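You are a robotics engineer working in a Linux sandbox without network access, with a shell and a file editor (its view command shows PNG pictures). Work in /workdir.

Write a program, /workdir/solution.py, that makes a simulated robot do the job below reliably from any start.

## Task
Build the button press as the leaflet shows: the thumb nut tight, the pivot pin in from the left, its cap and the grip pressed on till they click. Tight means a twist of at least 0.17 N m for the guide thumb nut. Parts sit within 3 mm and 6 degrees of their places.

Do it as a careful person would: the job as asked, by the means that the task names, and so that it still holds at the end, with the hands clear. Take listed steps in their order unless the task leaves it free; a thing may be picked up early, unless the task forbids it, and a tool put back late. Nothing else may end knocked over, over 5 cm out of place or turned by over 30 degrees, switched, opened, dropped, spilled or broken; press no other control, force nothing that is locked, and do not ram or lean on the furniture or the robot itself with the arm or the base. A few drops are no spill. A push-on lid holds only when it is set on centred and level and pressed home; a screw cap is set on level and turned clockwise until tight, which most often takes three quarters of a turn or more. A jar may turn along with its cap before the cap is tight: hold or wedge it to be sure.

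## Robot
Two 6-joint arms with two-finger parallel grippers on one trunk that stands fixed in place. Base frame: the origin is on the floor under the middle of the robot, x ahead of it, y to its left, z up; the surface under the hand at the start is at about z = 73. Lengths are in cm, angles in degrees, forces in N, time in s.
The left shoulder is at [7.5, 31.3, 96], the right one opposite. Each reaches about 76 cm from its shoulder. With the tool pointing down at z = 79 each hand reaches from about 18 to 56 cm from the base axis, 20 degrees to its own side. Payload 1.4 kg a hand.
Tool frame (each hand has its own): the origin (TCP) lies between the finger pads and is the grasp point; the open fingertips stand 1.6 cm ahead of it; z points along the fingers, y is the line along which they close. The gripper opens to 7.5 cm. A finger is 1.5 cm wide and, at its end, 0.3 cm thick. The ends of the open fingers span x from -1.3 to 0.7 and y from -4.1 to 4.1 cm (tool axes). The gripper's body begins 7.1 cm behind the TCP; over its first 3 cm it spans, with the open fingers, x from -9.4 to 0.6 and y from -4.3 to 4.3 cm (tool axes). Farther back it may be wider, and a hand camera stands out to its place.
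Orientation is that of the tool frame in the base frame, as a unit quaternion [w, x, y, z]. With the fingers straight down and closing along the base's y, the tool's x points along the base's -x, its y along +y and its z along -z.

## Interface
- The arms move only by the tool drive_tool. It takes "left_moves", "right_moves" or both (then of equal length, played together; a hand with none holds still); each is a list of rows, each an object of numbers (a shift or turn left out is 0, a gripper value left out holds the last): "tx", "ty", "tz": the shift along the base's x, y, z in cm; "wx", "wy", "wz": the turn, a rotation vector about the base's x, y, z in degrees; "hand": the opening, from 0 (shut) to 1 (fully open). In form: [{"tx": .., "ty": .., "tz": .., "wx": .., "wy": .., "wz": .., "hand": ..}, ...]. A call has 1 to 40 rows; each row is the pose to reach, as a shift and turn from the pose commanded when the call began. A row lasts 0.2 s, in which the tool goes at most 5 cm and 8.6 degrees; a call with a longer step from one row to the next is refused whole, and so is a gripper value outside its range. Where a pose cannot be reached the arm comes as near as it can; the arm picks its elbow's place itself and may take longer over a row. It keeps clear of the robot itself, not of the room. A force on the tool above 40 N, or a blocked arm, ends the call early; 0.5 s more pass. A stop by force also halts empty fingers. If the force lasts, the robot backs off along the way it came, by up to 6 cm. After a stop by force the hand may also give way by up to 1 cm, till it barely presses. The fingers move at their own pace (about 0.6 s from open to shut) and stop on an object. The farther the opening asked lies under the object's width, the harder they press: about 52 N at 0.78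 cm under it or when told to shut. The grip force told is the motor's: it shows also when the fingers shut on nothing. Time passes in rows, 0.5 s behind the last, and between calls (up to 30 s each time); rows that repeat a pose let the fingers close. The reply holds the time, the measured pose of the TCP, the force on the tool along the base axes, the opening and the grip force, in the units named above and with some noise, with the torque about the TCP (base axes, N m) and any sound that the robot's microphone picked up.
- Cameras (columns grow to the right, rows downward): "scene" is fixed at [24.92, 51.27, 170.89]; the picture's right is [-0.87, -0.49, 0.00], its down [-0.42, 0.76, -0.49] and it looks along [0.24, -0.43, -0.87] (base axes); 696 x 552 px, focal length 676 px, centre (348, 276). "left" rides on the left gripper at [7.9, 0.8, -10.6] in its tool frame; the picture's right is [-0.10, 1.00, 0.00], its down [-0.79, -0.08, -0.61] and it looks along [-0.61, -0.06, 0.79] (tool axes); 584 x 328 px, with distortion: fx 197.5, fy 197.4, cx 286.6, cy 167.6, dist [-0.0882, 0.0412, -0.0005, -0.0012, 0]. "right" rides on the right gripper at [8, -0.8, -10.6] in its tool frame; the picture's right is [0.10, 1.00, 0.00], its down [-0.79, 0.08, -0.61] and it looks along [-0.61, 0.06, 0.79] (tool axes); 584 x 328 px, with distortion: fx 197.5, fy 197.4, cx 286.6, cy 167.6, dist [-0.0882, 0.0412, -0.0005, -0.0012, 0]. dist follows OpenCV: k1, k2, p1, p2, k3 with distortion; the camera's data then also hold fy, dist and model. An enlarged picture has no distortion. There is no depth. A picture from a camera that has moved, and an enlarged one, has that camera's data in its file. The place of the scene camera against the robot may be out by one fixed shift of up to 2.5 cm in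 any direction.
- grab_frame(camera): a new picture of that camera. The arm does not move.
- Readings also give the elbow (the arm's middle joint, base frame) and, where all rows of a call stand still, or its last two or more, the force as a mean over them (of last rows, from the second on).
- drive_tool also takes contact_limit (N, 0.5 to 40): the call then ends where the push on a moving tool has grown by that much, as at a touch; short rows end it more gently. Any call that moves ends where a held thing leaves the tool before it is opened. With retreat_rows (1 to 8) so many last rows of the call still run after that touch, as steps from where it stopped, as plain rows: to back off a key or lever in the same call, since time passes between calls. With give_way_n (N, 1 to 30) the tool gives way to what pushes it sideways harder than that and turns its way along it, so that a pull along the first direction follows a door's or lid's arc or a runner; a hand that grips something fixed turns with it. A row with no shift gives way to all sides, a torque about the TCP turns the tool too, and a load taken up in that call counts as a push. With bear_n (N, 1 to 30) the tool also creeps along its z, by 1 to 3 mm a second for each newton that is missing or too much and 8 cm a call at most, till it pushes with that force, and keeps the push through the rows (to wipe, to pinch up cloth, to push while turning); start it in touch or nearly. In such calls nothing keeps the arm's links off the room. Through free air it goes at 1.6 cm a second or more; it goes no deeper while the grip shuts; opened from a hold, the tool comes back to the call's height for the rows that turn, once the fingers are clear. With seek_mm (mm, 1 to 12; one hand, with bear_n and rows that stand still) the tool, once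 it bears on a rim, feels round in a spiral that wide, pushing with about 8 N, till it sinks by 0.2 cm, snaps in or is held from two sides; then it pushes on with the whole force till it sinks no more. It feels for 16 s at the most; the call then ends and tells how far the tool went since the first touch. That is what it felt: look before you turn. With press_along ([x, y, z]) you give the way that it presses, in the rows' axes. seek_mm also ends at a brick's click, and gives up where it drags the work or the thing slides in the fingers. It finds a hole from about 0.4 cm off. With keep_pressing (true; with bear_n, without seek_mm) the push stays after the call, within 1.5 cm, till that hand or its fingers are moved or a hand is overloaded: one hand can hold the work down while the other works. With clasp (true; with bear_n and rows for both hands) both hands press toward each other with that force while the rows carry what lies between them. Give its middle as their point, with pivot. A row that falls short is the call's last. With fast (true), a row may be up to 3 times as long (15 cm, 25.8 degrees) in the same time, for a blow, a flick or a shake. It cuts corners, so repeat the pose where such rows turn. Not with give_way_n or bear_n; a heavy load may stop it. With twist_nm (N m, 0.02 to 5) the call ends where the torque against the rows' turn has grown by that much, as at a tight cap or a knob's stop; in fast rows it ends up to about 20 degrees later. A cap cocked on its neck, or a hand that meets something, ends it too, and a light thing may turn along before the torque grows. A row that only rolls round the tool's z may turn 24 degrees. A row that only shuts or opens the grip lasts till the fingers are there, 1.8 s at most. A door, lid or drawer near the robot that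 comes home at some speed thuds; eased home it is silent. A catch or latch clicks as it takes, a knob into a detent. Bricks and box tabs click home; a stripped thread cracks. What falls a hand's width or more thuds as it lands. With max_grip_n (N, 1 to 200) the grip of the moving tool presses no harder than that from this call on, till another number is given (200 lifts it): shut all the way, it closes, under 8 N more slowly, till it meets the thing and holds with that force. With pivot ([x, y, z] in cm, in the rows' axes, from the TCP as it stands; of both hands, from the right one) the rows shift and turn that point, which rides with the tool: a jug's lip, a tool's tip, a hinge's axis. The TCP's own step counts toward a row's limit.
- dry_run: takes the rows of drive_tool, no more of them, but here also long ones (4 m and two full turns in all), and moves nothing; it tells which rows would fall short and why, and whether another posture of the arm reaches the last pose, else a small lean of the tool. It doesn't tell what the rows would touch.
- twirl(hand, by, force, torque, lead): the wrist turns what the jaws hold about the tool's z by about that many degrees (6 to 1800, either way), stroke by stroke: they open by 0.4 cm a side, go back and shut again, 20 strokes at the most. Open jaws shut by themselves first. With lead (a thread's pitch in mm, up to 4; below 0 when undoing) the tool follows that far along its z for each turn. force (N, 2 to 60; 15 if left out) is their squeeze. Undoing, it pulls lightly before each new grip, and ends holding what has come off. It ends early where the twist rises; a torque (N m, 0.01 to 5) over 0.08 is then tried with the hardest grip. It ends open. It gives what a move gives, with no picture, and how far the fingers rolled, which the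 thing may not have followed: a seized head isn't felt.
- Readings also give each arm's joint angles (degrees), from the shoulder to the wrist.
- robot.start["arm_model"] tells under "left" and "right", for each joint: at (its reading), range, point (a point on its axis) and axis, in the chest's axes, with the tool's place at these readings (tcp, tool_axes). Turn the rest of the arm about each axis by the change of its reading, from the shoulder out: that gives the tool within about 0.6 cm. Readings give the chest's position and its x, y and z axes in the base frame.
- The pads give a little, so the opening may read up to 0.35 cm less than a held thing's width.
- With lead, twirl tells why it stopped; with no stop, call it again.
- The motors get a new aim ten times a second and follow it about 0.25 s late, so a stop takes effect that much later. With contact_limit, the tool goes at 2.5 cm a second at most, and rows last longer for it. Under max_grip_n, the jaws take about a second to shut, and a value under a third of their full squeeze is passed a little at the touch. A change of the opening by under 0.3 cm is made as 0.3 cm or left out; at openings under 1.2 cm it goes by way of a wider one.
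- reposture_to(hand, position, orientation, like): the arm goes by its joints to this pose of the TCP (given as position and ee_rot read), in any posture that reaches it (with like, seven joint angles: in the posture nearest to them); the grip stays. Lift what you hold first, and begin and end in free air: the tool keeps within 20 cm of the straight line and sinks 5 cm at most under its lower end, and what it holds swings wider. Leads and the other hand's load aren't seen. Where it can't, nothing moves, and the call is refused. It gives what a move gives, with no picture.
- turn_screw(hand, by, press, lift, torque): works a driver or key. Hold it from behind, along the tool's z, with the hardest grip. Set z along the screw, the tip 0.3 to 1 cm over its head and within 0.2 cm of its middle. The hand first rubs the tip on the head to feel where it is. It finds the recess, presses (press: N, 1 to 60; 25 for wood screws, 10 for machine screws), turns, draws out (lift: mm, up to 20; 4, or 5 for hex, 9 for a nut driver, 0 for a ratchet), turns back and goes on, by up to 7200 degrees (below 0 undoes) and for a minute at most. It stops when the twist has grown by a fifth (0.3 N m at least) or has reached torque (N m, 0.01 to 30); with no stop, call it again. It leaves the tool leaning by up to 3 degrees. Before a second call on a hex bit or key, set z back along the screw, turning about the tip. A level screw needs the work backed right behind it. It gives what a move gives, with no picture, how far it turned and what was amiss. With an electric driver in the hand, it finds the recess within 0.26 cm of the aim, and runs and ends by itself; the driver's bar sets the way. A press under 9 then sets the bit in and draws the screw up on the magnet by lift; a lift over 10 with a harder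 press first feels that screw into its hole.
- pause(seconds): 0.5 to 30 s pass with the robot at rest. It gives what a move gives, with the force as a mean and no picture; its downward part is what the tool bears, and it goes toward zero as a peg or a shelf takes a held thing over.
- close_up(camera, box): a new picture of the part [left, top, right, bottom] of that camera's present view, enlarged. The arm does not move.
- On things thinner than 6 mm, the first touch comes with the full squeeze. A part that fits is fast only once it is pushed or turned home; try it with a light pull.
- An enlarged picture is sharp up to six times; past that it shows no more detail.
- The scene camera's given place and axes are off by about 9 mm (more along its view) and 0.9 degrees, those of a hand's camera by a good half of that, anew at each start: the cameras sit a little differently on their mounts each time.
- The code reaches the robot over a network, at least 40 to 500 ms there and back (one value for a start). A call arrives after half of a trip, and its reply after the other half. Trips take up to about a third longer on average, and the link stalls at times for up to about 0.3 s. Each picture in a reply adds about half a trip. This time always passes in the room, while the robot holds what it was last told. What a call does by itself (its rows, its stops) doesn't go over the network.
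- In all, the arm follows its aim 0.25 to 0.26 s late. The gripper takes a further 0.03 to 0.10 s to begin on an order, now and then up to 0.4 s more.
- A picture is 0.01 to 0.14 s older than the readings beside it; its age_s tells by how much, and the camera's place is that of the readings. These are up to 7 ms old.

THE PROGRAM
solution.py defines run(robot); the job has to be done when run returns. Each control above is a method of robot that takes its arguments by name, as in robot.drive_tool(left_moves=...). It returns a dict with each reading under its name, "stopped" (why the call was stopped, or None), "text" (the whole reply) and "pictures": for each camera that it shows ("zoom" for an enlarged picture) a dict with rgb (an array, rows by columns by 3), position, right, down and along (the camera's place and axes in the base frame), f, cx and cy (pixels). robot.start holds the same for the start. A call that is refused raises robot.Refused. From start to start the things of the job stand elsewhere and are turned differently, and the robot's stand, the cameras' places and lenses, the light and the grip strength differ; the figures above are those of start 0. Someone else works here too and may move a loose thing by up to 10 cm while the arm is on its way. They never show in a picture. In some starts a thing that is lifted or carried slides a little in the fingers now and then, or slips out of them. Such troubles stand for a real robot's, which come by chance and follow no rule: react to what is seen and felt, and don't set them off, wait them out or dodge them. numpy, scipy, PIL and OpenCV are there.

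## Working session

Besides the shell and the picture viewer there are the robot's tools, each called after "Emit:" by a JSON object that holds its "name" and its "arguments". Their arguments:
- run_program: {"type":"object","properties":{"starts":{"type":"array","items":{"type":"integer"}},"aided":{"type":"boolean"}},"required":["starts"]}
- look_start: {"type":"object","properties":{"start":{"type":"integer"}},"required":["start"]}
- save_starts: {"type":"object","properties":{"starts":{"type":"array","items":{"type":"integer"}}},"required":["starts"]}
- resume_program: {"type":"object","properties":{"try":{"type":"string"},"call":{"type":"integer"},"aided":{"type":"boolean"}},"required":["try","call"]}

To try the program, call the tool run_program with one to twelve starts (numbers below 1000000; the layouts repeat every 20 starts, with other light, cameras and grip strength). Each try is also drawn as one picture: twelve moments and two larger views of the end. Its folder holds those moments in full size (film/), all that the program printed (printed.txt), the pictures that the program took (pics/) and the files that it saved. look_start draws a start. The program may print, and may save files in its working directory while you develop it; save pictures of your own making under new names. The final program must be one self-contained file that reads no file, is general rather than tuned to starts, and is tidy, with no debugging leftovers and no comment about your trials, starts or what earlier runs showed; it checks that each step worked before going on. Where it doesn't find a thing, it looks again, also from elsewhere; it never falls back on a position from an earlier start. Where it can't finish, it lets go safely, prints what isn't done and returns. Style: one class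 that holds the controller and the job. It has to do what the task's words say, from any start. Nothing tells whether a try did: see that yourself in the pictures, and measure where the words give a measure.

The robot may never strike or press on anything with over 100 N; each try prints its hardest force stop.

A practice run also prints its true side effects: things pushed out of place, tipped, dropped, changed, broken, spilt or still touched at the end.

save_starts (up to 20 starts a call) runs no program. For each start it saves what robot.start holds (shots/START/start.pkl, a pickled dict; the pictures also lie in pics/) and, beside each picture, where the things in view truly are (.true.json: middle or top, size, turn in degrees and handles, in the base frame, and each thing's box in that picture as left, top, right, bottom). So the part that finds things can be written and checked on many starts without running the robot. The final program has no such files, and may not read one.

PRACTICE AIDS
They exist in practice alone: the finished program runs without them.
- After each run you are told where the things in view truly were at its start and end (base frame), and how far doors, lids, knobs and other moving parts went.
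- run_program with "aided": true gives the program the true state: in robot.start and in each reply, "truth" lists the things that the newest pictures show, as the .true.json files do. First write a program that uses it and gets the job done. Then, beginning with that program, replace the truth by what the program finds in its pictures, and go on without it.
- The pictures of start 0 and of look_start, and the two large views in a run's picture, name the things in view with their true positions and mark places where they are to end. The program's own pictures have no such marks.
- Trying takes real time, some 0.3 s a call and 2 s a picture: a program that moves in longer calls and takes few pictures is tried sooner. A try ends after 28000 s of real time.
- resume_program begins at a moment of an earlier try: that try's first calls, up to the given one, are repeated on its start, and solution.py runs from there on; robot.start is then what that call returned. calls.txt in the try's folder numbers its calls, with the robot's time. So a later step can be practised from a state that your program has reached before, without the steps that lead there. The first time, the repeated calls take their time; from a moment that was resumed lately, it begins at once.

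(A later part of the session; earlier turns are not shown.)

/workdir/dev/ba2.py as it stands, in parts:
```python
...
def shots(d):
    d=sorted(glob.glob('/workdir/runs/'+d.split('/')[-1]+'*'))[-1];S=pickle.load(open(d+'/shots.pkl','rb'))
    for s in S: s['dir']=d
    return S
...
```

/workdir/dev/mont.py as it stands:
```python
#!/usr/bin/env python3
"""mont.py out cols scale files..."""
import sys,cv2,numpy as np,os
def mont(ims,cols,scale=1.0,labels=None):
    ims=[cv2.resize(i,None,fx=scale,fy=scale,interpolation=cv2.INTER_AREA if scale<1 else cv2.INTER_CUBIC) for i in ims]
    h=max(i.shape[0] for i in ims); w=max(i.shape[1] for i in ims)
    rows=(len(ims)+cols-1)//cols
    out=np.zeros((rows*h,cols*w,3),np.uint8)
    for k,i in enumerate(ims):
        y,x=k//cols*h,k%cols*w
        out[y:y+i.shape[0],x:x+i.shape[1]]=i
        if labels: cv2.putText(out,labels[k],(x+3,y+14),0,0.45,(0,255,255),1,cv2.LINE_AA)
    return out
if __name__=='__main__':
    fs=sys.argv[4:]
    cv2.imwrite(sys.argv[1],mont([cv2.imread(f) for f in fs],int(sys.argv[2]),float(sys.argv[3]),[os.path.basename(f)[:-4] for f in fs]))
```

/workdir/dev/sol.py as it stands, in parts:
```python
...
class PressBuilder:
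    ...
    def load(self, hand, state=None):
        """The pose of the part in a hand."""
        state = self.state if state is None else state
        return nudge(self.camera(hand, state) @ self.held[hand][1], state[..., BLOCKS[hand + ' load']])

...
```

```bash
cd /workdir; cat dev/spy.py dev/full.py build.py dev/ed.py dev/show.py dev/views.py dev/off.py; cat /tmp/ids.py
```

```text
import pickle,time,os,sys
np.set_printoptions(precision=2,suppress=True,linewidth=170)
GY=180
NAMES={'die':'lower die','guide':'edge guide','nut':'guide thumb nut','bush':'guide bush','spring':'return spring','ram':'press ram','lever':'press lever','pin':'pivot pin','cap':'pivot cap','grip':'lever grip','block':'die block'}
LOG=open('log.txt','a',buffering=1) if __name__!='offline' else sys.stdout
def log(*a): print(*a,file=LOG)
class Tap:
    def __init__(s,r): s.r=r;s.start=r.start;s.Refused=r.Refused;s.n=0;s.truth={};s.t=0;s.pics=0;s.real=0;s.eat(r.start)
    def eat(s,r):
        for t in r.get('truth',[]) or []: s.truth[t['name']]=t
        s.t=r.get('t',s.t)
    def __getattr__(s,k):
        if k.startswith('__'): raise AttributeError(k)
        def f(**a):
            s.n+=1;t0=time.time();r=getattr(s.r,k)(**a);s.real+=time.time()-t0;s.eat(r);s.pics+=k in('close_up','grab_frame')
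            e=[l[:260] for l in r['text'].split('\n') if l.strip() and not l.startswith(('left_','right_','chest','t:')) and 'joints allow' not in l and 'stops so far' not in l] if k not in('close_up','grab_frame') else []
            if e or r.get('stopped'): log(f'   ! #{s.n} {k}',r.get('stopped'),e)
            return r
        return f
_fit=fit;LAST={}
def fit(shape,T,v,trust,widths=(4,2,1)):
    m=_fit(shape,T,v,trust,widths)
    if 'id' in v:
        d=v['id']['fits'];k=len(shape['edges'])
        if k not in d or m.score>d[k][0]:
            e=outline(shape,m.pose,v);d[k]=(m.score,np.float32(project(v,apply(m.pose,e[:,:3]))),inverse(v['camera'])@m.pose)
    return m
class Spy(PressBuilder):
    def __init__(s,robot):
        s.shots=[];s.t0=time.time();super().__init__(Tap(robot))
    def say(s,*a): log(f'[#{s.robot.n} t={s.robot.t:.0f} real={time.time()-s.t0:.0f} cpu={time.process_time():.0f}]',*a)
    def look(s,name,point=None,radius=0.):
        v=super().look(name,point,radius);n=len(s.shots);os.makedirs('v',exist_ok=True)
        cv2.imwrite(f'v/{n:03d}.png',v['rgb'][...,::-1])
        v['id']=dict(n=n,call=s.robot.n,name=name,f=v['f'],centre=v['centre'],camera=v['camera'],fits={},by=sys._getframe(1).f_code.co_name,gap=dict(s.gap),read=dict(s.read),mounts=s.mounts,frame=None if s.frame_anchor is None else s.frame(),truth=dict(s.robot.truth),held={h:(n,inverse(s.camera(h))@s.load(h)) for h,(n,_) in s.held.items()},seated=dict(s.seated))
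        s.shots.append(v['id']);return v
    def see_frame(s,view,reach=0.):
        a=inverse(view['camera'])@s.frame();ok=super().see_frame(view,reach);d=between(a@shift(0,2,15),inverse(view['camera'])@s.frame()@shift(0,2,15))
        log(f"   v{view['id']['n']} {view['name']} frame {'ok' if ok else 'FAILED'} {max([f[0] for f in view['id']['fits'].values()],default=0):.2f}",d);return ok
    def dump(s): pickle.dump(s.shots,open('shots.pkl','wb'))
    def checkpoint(s,tag):
        d={k:v for k,v in s.__dict__.items() if k not in('robot','shots','t0','reply')};d['_truth']=s.robot.truth;d['_n']=s.robot.n
        os.makedirs('cp',exist_ok=True);pickle.dump({k:(v if k!='fixtures' else [tuple(b) for b in v]) for k,v in d.items()},open(f'cp/{tag}.pkl','wb'));s.say('CHECKPOINT',tag,'call',s.robot.n)
    def restore(s,path):
        d=pickle.load(open(path,'rb'));s.robot.truth=d.pop('_truth');s.robot.n=d.pop('_n');s.__dict__.update(d);s.last_seen=s.last_seen if isinstance(s.last_seen,dict) else {};s.fixtures=[Box(*b) for b in s.fixtures]
    def true_frame(s):
        t=s.robot.truth['press frame'];return pose(turn(2,t['yaw']),[*t['centre'][:2],73])@shift(-FRAME_MIDDLE)
    def true_parts(s):
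        for k,n in NAMES.items():
            t=s.robot.truth.get(n)
            if not t or k in s.seated or k in [n for n,_ in s.held.values()]: continue
            c=np.array(t['centre']);R=turn(2,t['yaw'])
            if k=='block': s.loose[k]=pose(turn(2,t['yaw']+(90 if t['size'][0]<t['size'][1] else 0)),[c[0],c[1],73])
            elif k=='guide': s.loose[k]=pose(R,[c[0],c[1],73])@shift(.35,0,0)
            elif k=='lever': s.loose[k]=pose(turn(2,t['yaw']),[c[0],c[1],73])@shift(0,7.6,0)
            elif k=='grip': s.loose[k]=shift(c[0],c[1],73)@resting('grip',turn(2,t['yaw']+GY))
            else: s.loose[k]=shift(c-[0,0,PARTS[k].height/2])
def resumed(robot,path):
    st=robot.start;d=pickle.load(open(path,'rb'));st['pictures']=d['lens'];s=Spy(robot);s.restore(path);return s
def best(view): return max([f[0] for f in view['id']['fits'].values()],default=0)
def _wrap(name,fn):
    base=getattr(PressBuilder,name,None)
    if base: setattr(Spy,name,lambda s,*a,**k: fn(s,lambda:base(s,*a,**k),*a,**k))
def _loose(s,f,name,a,view,*r):
    T=f();log(f"   v{view['id']['n']} {name} loose {best(view):.2f}",None if T is None else T[:3,3]-a[:3,3]);return T
def _dumping(tag):
    def g(s,f,*a,**k):
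        try: return f()
        except Trouble as e:
            if __name__!='offline': s.args=[[tuple(b) for b in x] if isinstance(x,list) and x and isinstance(x[0],Box) else x for x in a];s.checkpoint(f'fail_{tag}_{s.robot.n}')
            raise
    return g
_wrap('travel',_dumping('travel'))
def _held(s,f,hand,camera=None):
    a=s.load(hand);ok=f();b=s.load(hand);v=s.shots[-1];R=s.frame()[:3,:3].T
    log(f"   v{v['n']} {v['name']} held {ok} {best(dict(id=v)):.2f}",R@(b[:3,3]-a[:3,3]),R@rotvec(b[:3,:3]@a[:3,:3].T));return ok
def _settle(s,f,hand,T,*a,**k):
    n=s.robot.n;e=f();(s.robot.n-n>2) and log(f'   settle in {s.robot.n-n}');return e
def _stroke(s,f,hand,seat,keys):
    b=s.off_seat(hand,seat);e=f();log(f'   #{s.robot.n} {sys._getframe(2).f_code.co_name}',b[:3],'->',e,s.force(hand,s.in_hand(hand)[:3,3]).round(1));return e
def _plan(s,f,name,*a):
    h,g,p=_dumping('plan')(s,f,name,*a);s.say('plan',name,h,round(angle(g[:3,2],-Z)),None if p is None else p[:2,3]);return h,g,p
def _take(s,f,hand,name,grasp):
    ok=f();s.say('take',hand,name,ok,'gap',s.gap[hand],s.joints(hand).round());return ok
for n,fn in dict(see_loose=_loose,see_held=_held,settle=_settle,stroke=_stroke,plan=_plan,take=_take).items(): _wrap(n,fn)
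def rel(s,name):
    t=s.robot.truth[NAMES[name]];return apply(inverse(s.true_frame()),t['centre']),t.get('tilt'),t['yaw']
def tf(s):
    t=s.robot.truth.get('press frame');return t and (t['centre'][:2],t['yaw'],t.get('tilt'))
def _step(s,f,name):
    s.say('STEP',name)
    try: f()
    except Trouble as e: s.say('TROUBLE',name,e);raise
    s.say('DONE',name,s.robot.truth and rel(s,name));s.checkpoint(name)
def _haul(s,f,way):
    s.say('haul from',stance_of(s.frame()),tf(s),'to',way[-1],len(way));f();s.say('hauled',stance_of(s.frame()),tf(s))
def _hg(s,f,way):
    h,g,c=f();s.say('  grasp',h,g[:3,3],'tilt',angle(g[:3,2],-Z).round(),'spin',heading(g[:3,1]).round(),c,'to',way[c-1],'effort',s.haul_loads(h,frame_at(way[:c],73.),g)[1].max().round(2));return h,g,c
def _survey(s,f):
    n=len(s.shots);m=s.missing();f();e={}
    if s.robot.truth:
        L=s.loose;s.loose={};s.true_parts();T,s.loose=s.loose,L
        e={k:round(float(d),1) for k in L if k in T and (d:=np.linalg.norm(apply(L[k],middle_of(k))-apply(T[k],middle_of(k))))>1.5}
    s.say('survey',len(s.shots)-n,'pics; sought',m,'errors',e,'frame',stance_of(s.frame()),tf(s))
def _mark(tag):
    def g(s,f,*a,**k): r=f();s.checkpoint(tag);return r
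    return g
def _tell(tag):
    def g(s,f,*a,**k):
        try: r=f()
        except Trouble as e: s.say(tag,'TROUBLE',e);raise
        s.say(tag,[x for x in a if isinstance(x,(str,Exception))],r if not isinstance(r,tuple) else r[0]);return r
    return g
for n,fn in dict(do_step=_step,haul=_haul,haul_grasp=_hg,survey=_survey,get_ready=_mark('ready'),bring_home=_mark('home'),
  **{k:_tell(k) for k in 'see_seated tighten_nut snap_cap snap_grip press recover forget find_frame inspect_loose set_down enter lower'.split()}).items(): _wrap(n,fn)
_push=PressBuilder.push
def push(s,hand,T,*a,**k):
    ok=_push(s,hand,T,*a,**k)
    if sys._getframe(1).f_code.co_name=='drag': log('   drag',ok,'off',between(T if T.ndim==2 else T[-1],s.tool(hand)).round(1),'lead',s.lead(hand).round(1),'F',a[1][-1].round(),a[2][-1].round(1),'gap',s.gap[hand])
    return ok
Spy.push=push
_drive=PressBuilder.drive
def drive(s,aims,gaps=None,**o):
    ok=_drive(s,aims,gaps,**o);by=sys._getframe(1).f_code.co_name
    if by=='press': log('   press',ok,*[f"{k[0]} at {apply(inverse(s.frame()),s.tool(k)[:3,3])} q {s.joints(k).round()} maxlead {np.abs(joints_for(k,aims[k])[0]-s.read[k]).max(0).round(1)}" for k in SIDE])
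    return ok
Spy.drive=drive
def guarded(s,f):
    import traceback
    try: f()
    except Exception: log(traceback.format_exc());print('CRASH',traceback.format_exc()[-300:])
    finally: s.say('END');s.dump()
PATIENCE=7
_recover=Spy.recover
def recover(s,t):
    s.troubles=getattr(s,'troubles',0)+1
    if s.troubles>PATIENCE: raise RuntimeError('too many troubles')
    return _recover(s,t)
Spy.recover=recover
def run(robot):
    cv2.setNumThreads(1);s=Spy(robot);guarded(s,s.build)
#!/usr/bin/env python3
"""build.py [tail.py]: src/*.py -> dev/sol.py and solution.py (with the dev tail if given)"""
import sys,glob
code=''.join(open(f).read() for f in sorted(glob.glob('/workdir/src/*.py')))
open('/workdir/dev/sol.py','w').write(code)
if len(sys.argv)>1: code+='\n\n'+open('/workdir/dev/spy.py').read()+'\n'+open(sys.argv[1]).read()
open('/workdir/solution.py','w').write(code)
import re,glob
def sub(old,new,count=1):
    hits=[f for f in sorted(glob.glob('/workdir/src/*.py')) if old in open(f).read()]
    assert len(hits)>=1,('not found',old[:80])
    n=sum(open(f).read().count(old) for f in hits)
    assert count is None or n==count,('count',n,old[:80])
    for f in hits:
        t=open(f).read();open(f,'w').write(t.replace(old,new))
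def method(name,new):
    """replace a method (or remove it if new is empty)"""
    for f in sorted(glob.glob('/workdir/src/*.py')):
        t=open(f).read();m=re.search(r'^(    @staticmethod\n)?    def '+name+r'\(.*?(?=^    (?:def |@|# -----)|^def |^class |\Z)',t,re.S|re.M)
        if m:
            tail=m.group(0)[len(m.group(0).rstrip('\n')):]
            open(f,'w').write(t[:m.start()]+(new.strip('\n')+tail if new else '')+t[m.end():]);return
    raise AssertionError(name)
def after(name,new):
    for f in sorted(glob.glob('/workdir/src/*.py')):
        t=open(f).read();m=re.search(r'^    def '+name+r'\(.*?(?=^    (?:def |@|# -----)|^def |^class |\Z)',t,re.S|re.M)
        if m:
            body=m.group(0).rstrip('\n');tail=m.group(0)[len(body):]
            open(f,'w').write(t[:m.start()]+body+'\n\n'+new.strip('\n')+tail+t[m.end():]);return
    raise AssertionError(name)
#!/usr/bin/env python3
"""show.py rundir cols scale ids... -> /tmp/a.png with fitted outlines (id 'r12' = raw)"""
import sys,pickle,cv2,numpy as np,glob
from mont import mont
d=sorted(glob.glob('/workdir/runs/'+sys.argv[1]+'*'))[-1];S=pickle.load(open(d+'/shots.pkl','rb'));ims=[];lab=[]
for a in sys.argv[4:]:
    n=int(a.lstrip('r'));s=S[n];im=cv2.imread(f"{d}/v/{s['n']:03d}.png");F=sorted(s['fits'].values(),key=lambda f:-f[0])[:3]
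    if a[0]!='r':
        for (sc,uv,_),col in zip(F,[(0,255,255),(255,0,255),(255,255,0)]):
            for u in uv: cv2.circle(im,tuple(np.round(u*16).astype(int)),14,col,-1,cv2.LINE_AA,4)
    ims.append(cv2.resize(im,None,fx=584/im.shape[1],fy=584/im.shape[1],interpolation=cv2.INTER_AREA) if im.shape[1]!=584 else im);lab.append(f"{s['n']} {s['name']} {s['by']} "+' '.join(f'{f[0]:.2f}' for f in F))
cv2.imwrite('/tmp/a.png',mont(ims,int(sys.argv[2]),float(sys.argv[3]),lab))
from off import *
def shot(run,n,cache={}):
    d=sorted(glob.glob('/workdir/runs/'+run+'*'))[-1]
    if d not in cache: cache[d]=pickle.load(open(d+'/shots.pkl','rb'))
    s=cache[d][n];rgb=cv2.imread(f'{d}/v/{n:03d}.png')[...,::-1].copy()
    v=make_view(dict(rgb=rgb,f=s['f'],cx=s['centre'][0]+.5,cy=s['centre'][1]+.5),s['camera']);v['name']=s['name'];return v,s
def draw(v,shape,T,text=''):
    im=np.ascontiguousarray(v['rgb'][...,::-1]);im=np.uint8(255*(im/255.)**.75)
    for u in project(v,apply(T,outline(shape,T,v)[:,:3])): cv2.circle(im,tuple(np.round(u*16).astype(int)),12,(0,255,255),-1,cv2.LINE_AA,4)
    cv2.putText(im,text,(4,20),0,.6,(0,0,255),2);return im
"""offline builder from saved starts (true layout)"""
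import sys,pickle,json,time,glob
__name0=__name__
G={'__name__':'offline'}
exec(open('/workdir/dev/sol.py').read()+'\n'+open('/workdir/dev/spy.py').read(),G)
globals().update({k:v for k,v in G.items() if not k.startswith('__')})
from lay import truth
class Fake:
    Refused=Exception
    def __init__(s,n): s.start=pickle.load(open(f'/workdir/shots/{n}/start.pkl','rb'))
def make(n):
    s=Spy(Fake(n));s.robot.truth={k:dict(v,centre=v.get('centre',v.get('middle'))) for k,v in truth(n).items()}
    s.frame_anchor=s.true_frame();s.true_parts()
    if 'block' not in s.loose: a,b=s.loose['pin'][:3,3],s.loose['die'][:3,3];s.loose['block']=pose(turn(2,heading(b-a)),[*a[:2],73])
    for h in SIDE: s.read[h]=np.array([50.*SIDE[h],-55,135,45,0,0])
    return s
def at(x,y,yaw): return pose(turn(2,yaw),[x,y,73])@shift(-FRAME_MIDDLE)
def load(run,tag):
    d=sorted(glob.glob('/workdir/runs/'+run+'*'))[-1];f=Fake(0);f.start['pictures']=pickle.load(open(f'{d}/cp/{tag}.pkl','rb'))['lens'];s=Spy(f);s.restore(f'{d}/cp/{tag}.pkl');return s
import sys,pickle,glob
d=sorted(glob.glob('/workdir/runs/'+sys.argv[1]+'*'))[-1];S=pickle.load(open(d+'/shots.pkl','rb'))
for s in S:
    if s['by'] in sys.argv[2:]: print(s['n'],s['call'],s['name'],s['by'],[round(f[0],2) for f in s['fits'].values()])
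```

View /workdir/start0/pics/000_scene.png

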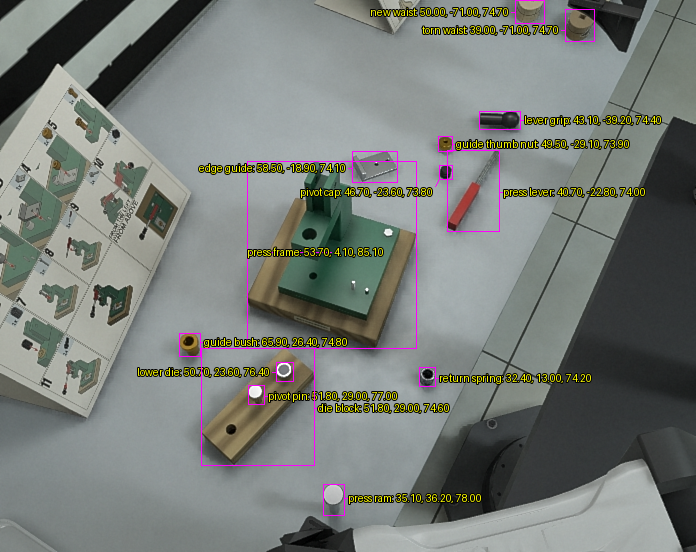

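```bash
cd /workdir; ls runs/040_start3; grep -v "^   v\|drag\|settle\|survey" runs/040_start3/log.txt | cut -c1-170 | sed -n '/STEP spring/,$p' | head -150
```

```text
calls.txt
cp
film
film.png
log.txt
pics
printed.txt
shots.pkl
solution.py
v
[#344 t=694 real=618 cpu=51] STEP spring
[#344 t=694 real=618 cpu=52] plan spring right 25 None
[#356 t=715 real=628 cpu=52] take right spring True gap 2.11 [ 48.  22. 132.   1.   1.   2.]
   #377 put_spring [ 0.17 -0.09  0.38] -> [ 0.11  0.12  0.31  0.25 -0.14  0.07] [ 0.3  0.7 -2.8]
[#384 t=742 real=656 cpu=55] see_seated ['spring'] 0.05866401122909792
[#384 t=742 real=656 cpu=55] DONE spring (array([ 0.04,  0.23, 19.5 ]), 0, -3.0)
[#384 t=742 real=656 cpu=55] CHECKPOINT spring call 384
[#394 t=756 real=669 cpu=58] STEP ram
[#394 t=756 real=669 cpu=58] plan ram left 50 None
[#406 t=773 real=678 cpu=59] take left ram True gap 2.48 [-10.  23. 125. -14.  -0.  -0.]
   #427 put_ram [-0.03 -0.01  9.64] -> [-0.05 -0.28  5.52  0.32  1.34 -0.66] [-1.7  2.7  4.9]
   #446 put_ram [0.12 0.11 7.35] -> [-0.22 -0.14  4.88  0.06  0.85 -0.16] [ 1.8 -1.9 -4.2]
   #447 lower [-0.22 -0.14  4.88] -> [ 0.    0.09  0.27 -0.24 -0.05  0.09] [ 2.4 -2.1 -5.8]
[#447 t=808 real=727 cpu=61] lower ['left'] True
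[#455 t=820 real=736 cpu=62] see_seated ['ram'] 0.19929432609939113
[#455 t=820 real=736 cpu=62] DONE ram (array([ 0.03,  0.03, 16.7 ]), 0, 106.0)
[#455 t=820 real=736 cpu=62] CHECKPOINT ram call 455
[#463 t=828 real=745 cpu=65] STEP lever
[#463 t=828 real=745 cpu=65] plan lever right 25 None
[#475 t=845 real=754 cpu=65] take right lever True gap 1.58 [  6.  21. 133.  24.  25.  81.]
   #496 put_lever [ 0.33 -0.04  2.61] -> [ 0.42  0.17  2.51  2.36 -0.26 -0.77] [ 3.   1.5 -4.9]
   #505 put_lever [ 0.07 -0.04  2.87] -> [ 0.17 -0.22  0.27 -1.19  0.51  0.16] [ 0.8  0.1 -0.2]
   #512 put_lever [0.01 0.04 0.22] -> [-0.01  0.06  0.09  0.65 -0.23 -0.01] [ 0.  -0.   0.4]
[#519 t=889 real=808 cpu=68] see_seated ['lever'] 0.07166916137194335
[#519 t=889 real=808 cpu=68] DONE lever (array([ 0.02, -1.97, 22.7 ]), 90, -87.0)
[#519 t=889 real=808 cpu=68] CHECKPOINT lever call 519
[#527 t=903 real=818 cpu=70] STEP pin
[#527 t=903 real=818 cpu=70] plan pin left 20 None
[#542 t=920 real=826 cpu=71] take left pin True gap 1.87 [-24.  29. 101.  33.   1.   4.]
   #562 rock [-0.05  0.07  4.74] -> [ 0.12 -0.07  4.89  0.06 -0.25 -0.35] [-0.3 -2.5  1.3]
   #563 rock [ 0.12 -0.07  4.89] -> [ 0.11 -0.14  4.9   0.03 -0.13  0.07] [-0.5 -1.3  1. ]
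   #583 rock [-0.15  0.16  4.65] -> [ 0.2  -0.04  4.77 -0.04 -0.16  0.01] [-0.2 -2.1  0.9]
   #584 rock [ 0.2  -0.04  4.77] -> [ 0.11 -0.08  4.83  0.1   0.09  0.11] [-0.1 -1.5  1. ]
   #603 lean_in [ 0.23 -0.08  5.55] -> [-0.18  0.13  4.56 -0.14  0.44  0.01] [ 1.1 -7.7 -0.7]
[#603 t=980 real=891 cpu=74] enter ['left'] None
   #604 lower [-0.18  0.13  4.56] -> [-0.1  -0.   -0.23 -0.17 -0.25 -0.09] [ 0.6 -6.9 -0.4]
[#604 t=983 real=896 cpu=74] lower ['left'] True
[#610 t=988 real=903 cpu=75] see_seated ['pin'] 0.0035697588605003716
[#610 t=988 real=903 cpu=75] DONE pin (array([-0.08,  5.55, 22.7 ]), 90, 3.0)
[#610 t=988 real=903 cpu=75] CHECKPOINT pin call 610
[#617 t=1002 real=914 cpu=77] STEP cap
[#617 t=1002 real=914 cpu=77] plan cap right 20 None
[#632 t=1020 real=923 cpu=78] take right cap True gap 1.85 [ -1.  40. 102.  18.   0.   0.]
   #689 rock [ 0.17 -0.1   0.88] -> [ 0.29 -0.05  0.51 -0.04  0.5  -0.48] [-2.  -0.4  0.8]
[#689 t=1069 real=997 cpu=80] enter ['right'] None
   #690 lower [ 0.29 -0.05  0.51] -> [ 0.27 -0.2   0.11 -0.08  0.27 -0.66] [ 1.7  6.5 -0.9]
[#690 t=1071 real=1001 cpu=80] lower ['right'] True
   press True l at [-4.08  5.5  22.8 ] q [-27.  37.  94. -20. -58. -17.] maxlead [3.5 0.  1.4 3.  1.3 0.2] r at [ 4.18  5.39 22.15] q [ -3.  49.  75.  66.  68. -75.] maxl
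   press True l at [-3.79  5.31 22.86] q [-27.  37.  93. -19. -58. -17.] maxlead [5.9 0.  2.  5.3 1.8 0.1] r at [ 3.97  5.32 22.23] q [ -2.  48.  76.  65.  68. -76.] maxl
   press True l at [-4.01  5.56 22.8 ] q [-27.  37.  94. -20. -58. -17.] maxlead [7.  0.5 1.7 6.5 2.6 0.2] r at [ 3.91  5.46 22.12] q [ -2.  50.  75.  67.  70. -74.] maxl
[#693 t=1080 real=1022 cpu=80] press ['right', 'left'] False
[#702 t=1091 real=1039 cpu=81] see_seated ['cap'] 0.01806672533153808
[#717 t=1111 real=1055 cpu=82] snap_cap [] False
[#717 t=1111 real=1055 cpu=82] TROUBLE cap the cap is not fast
[#717 t=1111 real=1055 cpu=82] recover [Trouble('the cap is not fast')] None
[#722 t=1117 real=1062 cpu=84] STEP cap
[#726 t=1125 real=1066 cpu=85] see_seated ['cap'] 0.04042703828405436
[#740 t=1140 real=1079 cpu=86] snap_cap [] False
[#740 t=1140 real=1079 cpu=86] TROUBLE cap the cap is not fast
[#740 t=1140 real=1079 cpu=86] recover [Trouble('the cap is not fast')] None
[#745 t=1145 real=1086 cpu=88] STEP cap
[#749 t=1154 real=1091 cpu=89] see_seated ['cap'] -0.025026064359316536
[#763 t=1169 real=1104 cpu=89] snap_cap [] False
[#763 t=1169 real=1104 cpu=89] TROUBLE cap the cap is not fast
[#763 t=1169 real=1104 cpu=89] recover [Trouble('the cap is not fast')] None
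[#768 t=1174 real=1111 cpu=91] STEP cap
[#772 t=1182 real=1115 cpu=92] see_seated ['cap'] 0.036446629505448414
[#786 t=1196 real=1128 cpu=93] snap_cap [] False
[#786 t=1196 real=1128 cpu=93] TROUBLE cap the cap is not fast
[#786 t=1196 real=1128 cpu=93] recover [Trouble('the cap is not fast')] None
[#791 t=1202 real=1135 cpu=95] STEP cap
[#795 t=1210 real=1139 cpu=96] see_seated ['cap'] -0.05797598600967824
   ! #808 drive_tool None ['heard: snap']
[#811 t=1231 real=1159 cpu=97] snap_cap [] True
[#811 t=1231 real=1159 cpu=97] DONE cap (array([ 2.82,  5.5 , 22.7 ]), 90, 2.0)
[#811 t=1231 real=1159 cpu=97] CHECKPOINT cap call 811
[#816 t=1237 real=1167 cpu=99] STEP grip
[#816 t=1237 real=1168 cpu=100] plan grip right 45 None
[#827 t=1253 real=1178 cpu=101] take right grip True gap 2.07 [ -5.  47.  95.   7. -24. -33.]
   #868 rock [ 0.11 -0.44  3.84] -> [ 0.33  0.32  3.34  0.88 -1.59 -0.78] [-0.3 -0.1 -0.3]
   #887 lean_in [ 0.05 -0.07  4.22] -> [ 0.4  -0.15  3.65  0.61 -1.06  0.35] [-2.5 -0.1  1.2]
   #888 rock [ 0.4  -0.15  3.65] -> [ 0.28  0.29  3.23  0.86 -1.24 -0.64] [ 0.8 -0.1 -0.7]
[#888 t=1308 real=1244 cpu=104] enter ['right'] None
   #889 lower [0.28 0.29 3.23] -> [ 0.16  0.58 -0.08  1.01 -0.78 -0.91] [ 6.9  0.5 -3. ]
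[#889 t=1310 real=1249 cpu=104] lower ['right'] True
   ! #891 drive_tool None ['heard: thud']
[#902 t=1328 real=1268 cpu=108] see_seated ['grip'] None
[#902 t=1328 real=1268 cpu=108] forget ['grip'] None
[#902 t=1328 real=1268 cpu=108] TROUBLE grip the grip is not at its place
[#902 t=1328 real=1268 cpu=108] recover [Lost('the grip is not at its place')] None
[#918 t=1357 real=1294 cpu=118] inspect_loose ['grip'] None
[#918 t=1357 real=1294 cpu=118] STEP grip
[#918 t=1357 real=1295 cpu=118] plan grip right 80 None
[#929 t=1370 real=1303 cpu=119] take right grip True gap 2.05 [ 56.  47.  89.  41.  -2. -28.]
   #948 rock [0.02 0.03 3.9 ] -> [-0.03 -0.03  3.88 -0.33  0.22 -0.13] [ 3.8  0.1 -0. ]
   #949 rock [-0.03 -0.03  3.88] -> [-0.06 -0.02  3.87 -0.3  -0.17 -0.03] [ 3.8  0.2 -0. ]
   #960 rock [-0.12 -0.12  3.96] -> [-0.05 -0.14  3.92 -0.36  0.31 -0.1 ] [ 3.5 -0.2  1.4]
   #968 lean_in [-0.01 -0.02  4.44] -> [ 0.23 -0.07  3.94 -0.33 -0.05  0.59] [ 3.1 -0.1  0.7]
   #969 rock [ 0.23 -0.07  3.94] -> [-0.07 -0.09  3.9  -0.23  0.4   0.18] [3.6 0.1 0.9]
   #980 rock [ 0.06 -0.07  3.89] -> [-0.07 -0.1   3.92  0.03  0.    0.05] [ 3.3 -0.3  2.1]
   #990 lean_in [-0.16  0.03  4.41] -> [-0.46  0.1   2.28  3.17 -0.27 -1.08] [ 0.4 -0.6  2.1]
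   #1007 rock [-0.07  0.06  4.01] -> [-0.07 -0.02  3.89  0.05 -0.06 -0.12] [ 3.4 -0.1  1. ]
   #1008 rock [-0.07 -0.02  3.89] -> [-0.1  -0.02  3.87 -0.16 -0.09 -0.02] [ 3.7 -0.1  0.9]
   #1018 lean_in [-0.03 -0.09  4.23] -> [-0.03 -0.02  3.9  -0.23  0.13  0.37] [ 3.8  0.6 -1.3]
   #1019 rock [-0.03 -0.02  3.9 ] -> [ 0.09 -0.13  3.92 -0.21  0.06  0.16] [ 3.3 -0.1  1.9]
   #1030 rock [ 0.03 -0.06  3.95] -> [ 0.05 -0.04  3.89 -0.1   0.04  0.22] [3.5 0.2 0.9]
   #1031 rock [ 0.05 -0.04  3.89] -> [ 0.   -0.08  3.94 -0.11 -0.35  0.22] [ 3.4 -0.   1.6]
   #1042 lean_in [-0.03 -0.03  4.33] -> [ 0.2   0.11  3.98 -0.06 -0.05  0.7 ] [ 3.7  1.  -1.5]
   #1043 rock [0.2  0.11 3.98] -> [ 0.05 -0.    3.9  -0.07 -0.29  0.07] [3.6 0.2 0.6]
   #1044 rock [ 0.05 -0.    3.9 ] -> [-0.01 -0.02  3.9  -0.24 -0.04 -0.15] [ 3.7 -0.   0.8]
[#1045 t=1493 real=1551 cpu=125] enter TROUBLE the grip does not go in
[#1045 t=1493 real=1551 cpu=125] TROUBLE grip the grip does not go in
[#1051 t=1502 real=1561 cpu=125] set_down ['right'] None
[#1051 t=1502 real=1561 cpu=125] recover [Trouble('the grip does not go in')] None
[#1057 t=1516 real=1573 cpu=128] STEP grip
[#1057 t=1516 real=1573 cpu=128] plan grip right 45 None
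[#1069 t=1532 real=1584 cpu=128] take right grip True gap 2.11 [-14.  19. 142.   5.  37.  73.]
   #1087 rock [0.01 0.05 3.93] -> [-0.07 -0.11  3.92 -0.25  0.09 -0.26] [ 4.9  1.  -0.6]
   #1097 rock [ 0.1  -0.1   3.98] -> [ 0.08 -0.01  3.99 -0.35 -0.14 -0.14] [ 4.9  1.  -1.2]
   #1109 lean_in [0.03 0.03 4.35] -> [ 0.13  0.53  2.83  2.86 -0.79  0.17] [-0.4 -0.1  0.5]
   #1124 rock [-0.05 -0.06  4.07] -> [-0.13 -0.09  4.02 -0.41  0.29 -0.37] [ 4.9  0.5 -0.3]
   #1141 lean_in [0.09 0.03 4.22] -> [-0.13  0.84  2.67  3.08 -0.18 -0.06] [-0.7 -0.2  1.6]
   #1155 rock [ 0.09 -0.    4.07] -> [-0.08 -0.05  4.1  -0.03  0.17 -0.3 ] [ 5.7  1.7 -1.6]
   #1164 lean_in [0.09 0.11 4.24] -> [-0.11  0.81  2.7   3.27 -0.35  0.4 ] [-0.9 -0.2  1.8]
   #1180 rock [ 0.26 -0.21  4.11] -> [ 0.16 -0.26  4.06 -0.14 -0.17  0.41] [3.7 0.7 0.6]
   #1191 lean_in [-0.01 -0.03  4.29] -> [-0.23 -0.    4.16 -0.74  0.59 -0.52] [ 5.6  0.8 -1.3]
   #1192 rock [-0.23 -0.    4.16] -> [-0.22 -0.01  4.15 -0.54  0.35 -0.4 ] [ 4.3  0.2 -0.5]
[#1193 t=1648 real=1768 cpu=135] enter TROUBLE the grip does not go in
[#1193 t=1648 real=1768 cpu=135] TROUBLE grip the grip does not go in
[#1193 t=1648 real=1769 cpu=136] set_down TROUBLE no place to set the grip down
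[#1193 t=1648 real=1769 cpu=136] recover TROUBLE no place to set the grip down
Traceback (most recent call last):
  File "solution.py", line 2557, in guarded
    try: f()
         ~^^
  File "solution.py", line 2416, in build
    self.persist(self.do_step, name)
    ~~~~~~~~~~~~^^^^^^^^^^^^^^^^^^^^
  File "solution.py", line 2399, in persist
    self.recover(trouble)
    ~~~~~~~~~~~~^^^^^^^^^
  File "solution.py", line 2564, in recover
    if s.troubles>PATIENCE: raise RuntimeError('too many troubles')
                            ^^^^^^^^^^^^^^^^^^^^^^^^^^^^^^^^^^^^^^^
RuntimeError: too many troubles

[#1193 t=1648 real=1769 cpu=136] END
```

```bash
cd /workdir; export OMP_NUM_THREADS=1 OPENBLAS_NUM_THREADS=1; python /tmp/ids.py 040_start3 snap_cap see_seated | tail -40; python - <<'E'
import pickle
S=pickle.load(open('/workdir/runs/040_start3/shots.pkl','rb'))
for s in S:
    if 811<s['call']<905: print(s['n'],s['call'],s['name'],s['by'],[round(f[0],2) for f in s['fits'].values()])
E
cd dev; python show.py 040_start3 3 1 275 276 284 285 311 312
```

```text
79 150 right see_seated [0.66]
80 151 right see_seated [0.75]
103 203 right see_seated [0.66]
104 204 right see_seated [0.69]
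127 333 right see_seated [0.67]
128 334 right see_seated [0.77]
149 383 right see_seated [0.61]
150 384 right see_seated [0.53]
178 454 left see_seated [0.69]
179 455 left see_seated [0.71]
206 518 right see_seated [0.59]
207 519 right see_seated [0.8]
241 609 right see_seated [0.7]
242 610 right see_seated [0.62]
272 701 right see_seated [0.66]
273 702 right see_seated [0.7]
275 706 right snap_cap [0.65]
276 714 right snap_cap [0.6]
281 725 right see_seated [0.65]
282 726 right see_seated [0.62]
284 729 right snap_cap [0.64]
285 737 right snap_cap [0.63]
290 748 right see_seated [0.66]
291 749 right see_seated [0.66]
293 752 right snap_cap [0.68]
294 760 right snap_cap [0.67]
299 771 right see_seated [0.66]
300 772 right see_seated [0.5]
302 775 right snap_cap [0.65]
303 783 right snap_cap [0.6]
308 794 right see_seated [0.71]
309 795 right see_seated [0.88]
311 798 right snap_cap [0.65]
312 806 right snap_cap [0.63]
344 895 left see_seated [0.6]
345 896 left see_seated [0.03]
346 898 left see_seated [0.55]
347 899 left see_seated [0.0]
348 901 left see_seated [0.61]
349 902 left see_seated [0.09]
313 813 scene check_frame [0.59]
314 814 scene survey []
315 815 scene glance [0.78]
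316 816 scene glance [0.66]
317 819 right take [0.87]
318 823 right take [0.9]
319 827 right see_held [0.62]
320 831 right sight [0.62]
321 832 right see_held [0.52]
322 833 left sight [0.52]
323 834 left see_held [0.1]
324 840 right sight [0.65]
325 841 right see_held [0.51]
326 842 left sight [0.52]
327 843 left see_held [0.12]
328 850 right sight [0.69]
329 851 right see_held [0.53]
330 852 left sight [0.52]
331 853 left see_held [0.13]
332 859 right sight [0.68]
333 860 right see_held [0.51]
334 861 left sight [0.52]
335 862 left see_held [0.12]
336 870 right sight [0.69]
337 871 right see_held [0.7]
338 872 left sight [0.53]
339 873 left see_held [0.11]
340 879 right sight [0.65]
341 880 right see_held [0.46]
342 881 left sight [0.53]
343 882 left see_held [0.15]
344 895 left see_seated [0.6]
345 896 left see_seated [0.03]
346 898 left see_seated [0.55]
347 899 left see_seated [0.0]
348 901 left see_seated [0.61]
349 902 left see_seated [0.09]
350 904 scene check_frame [0.58]
```

View /tmp/a.png

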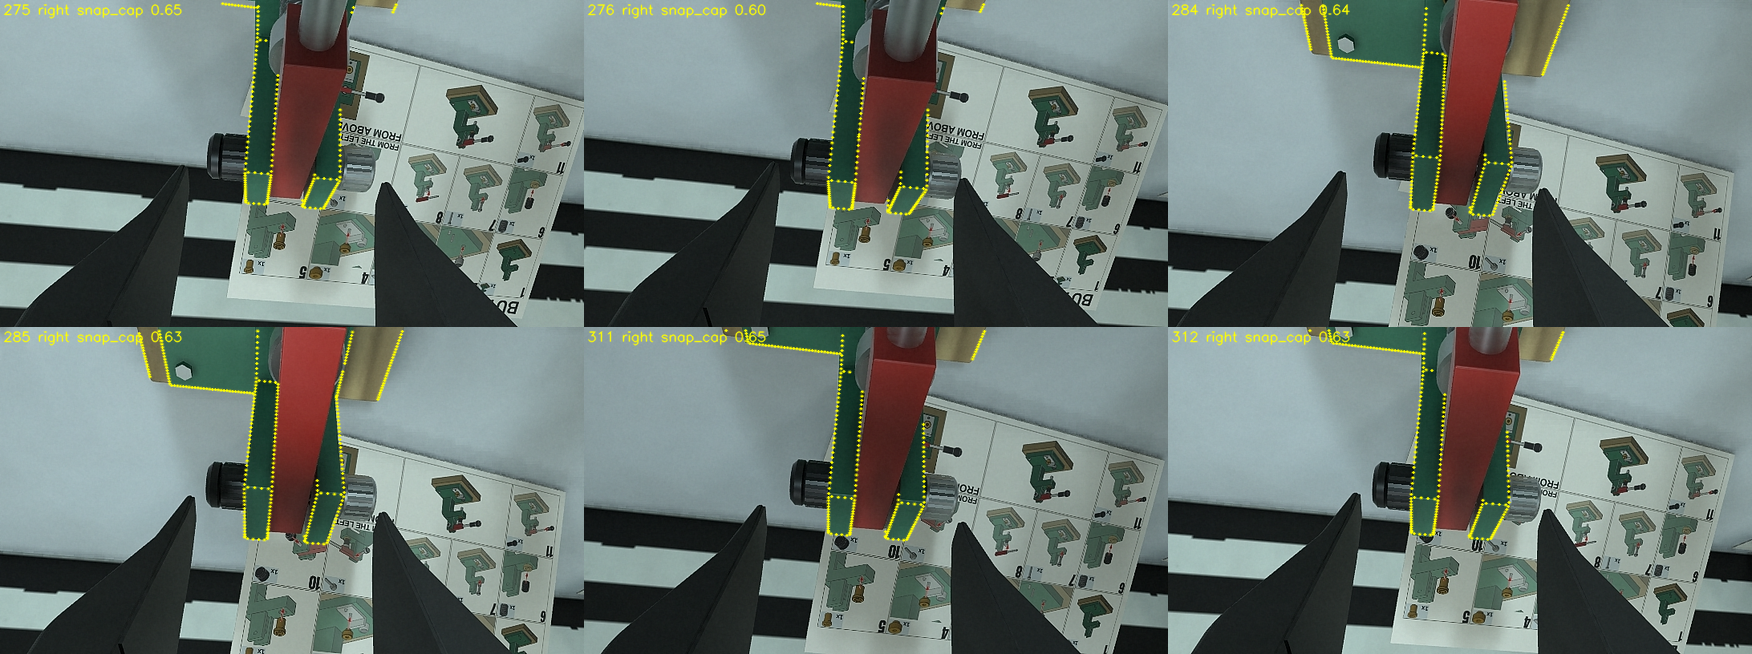

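```bash
cd /workdir/dev; export OMP_NUM_THREADS=1 OPENBLAS_NUM_THREADS=1; python show.py 040_start3 3 1 319 332 333 334 335 340 341 342 343
```

```text
(no output)
```

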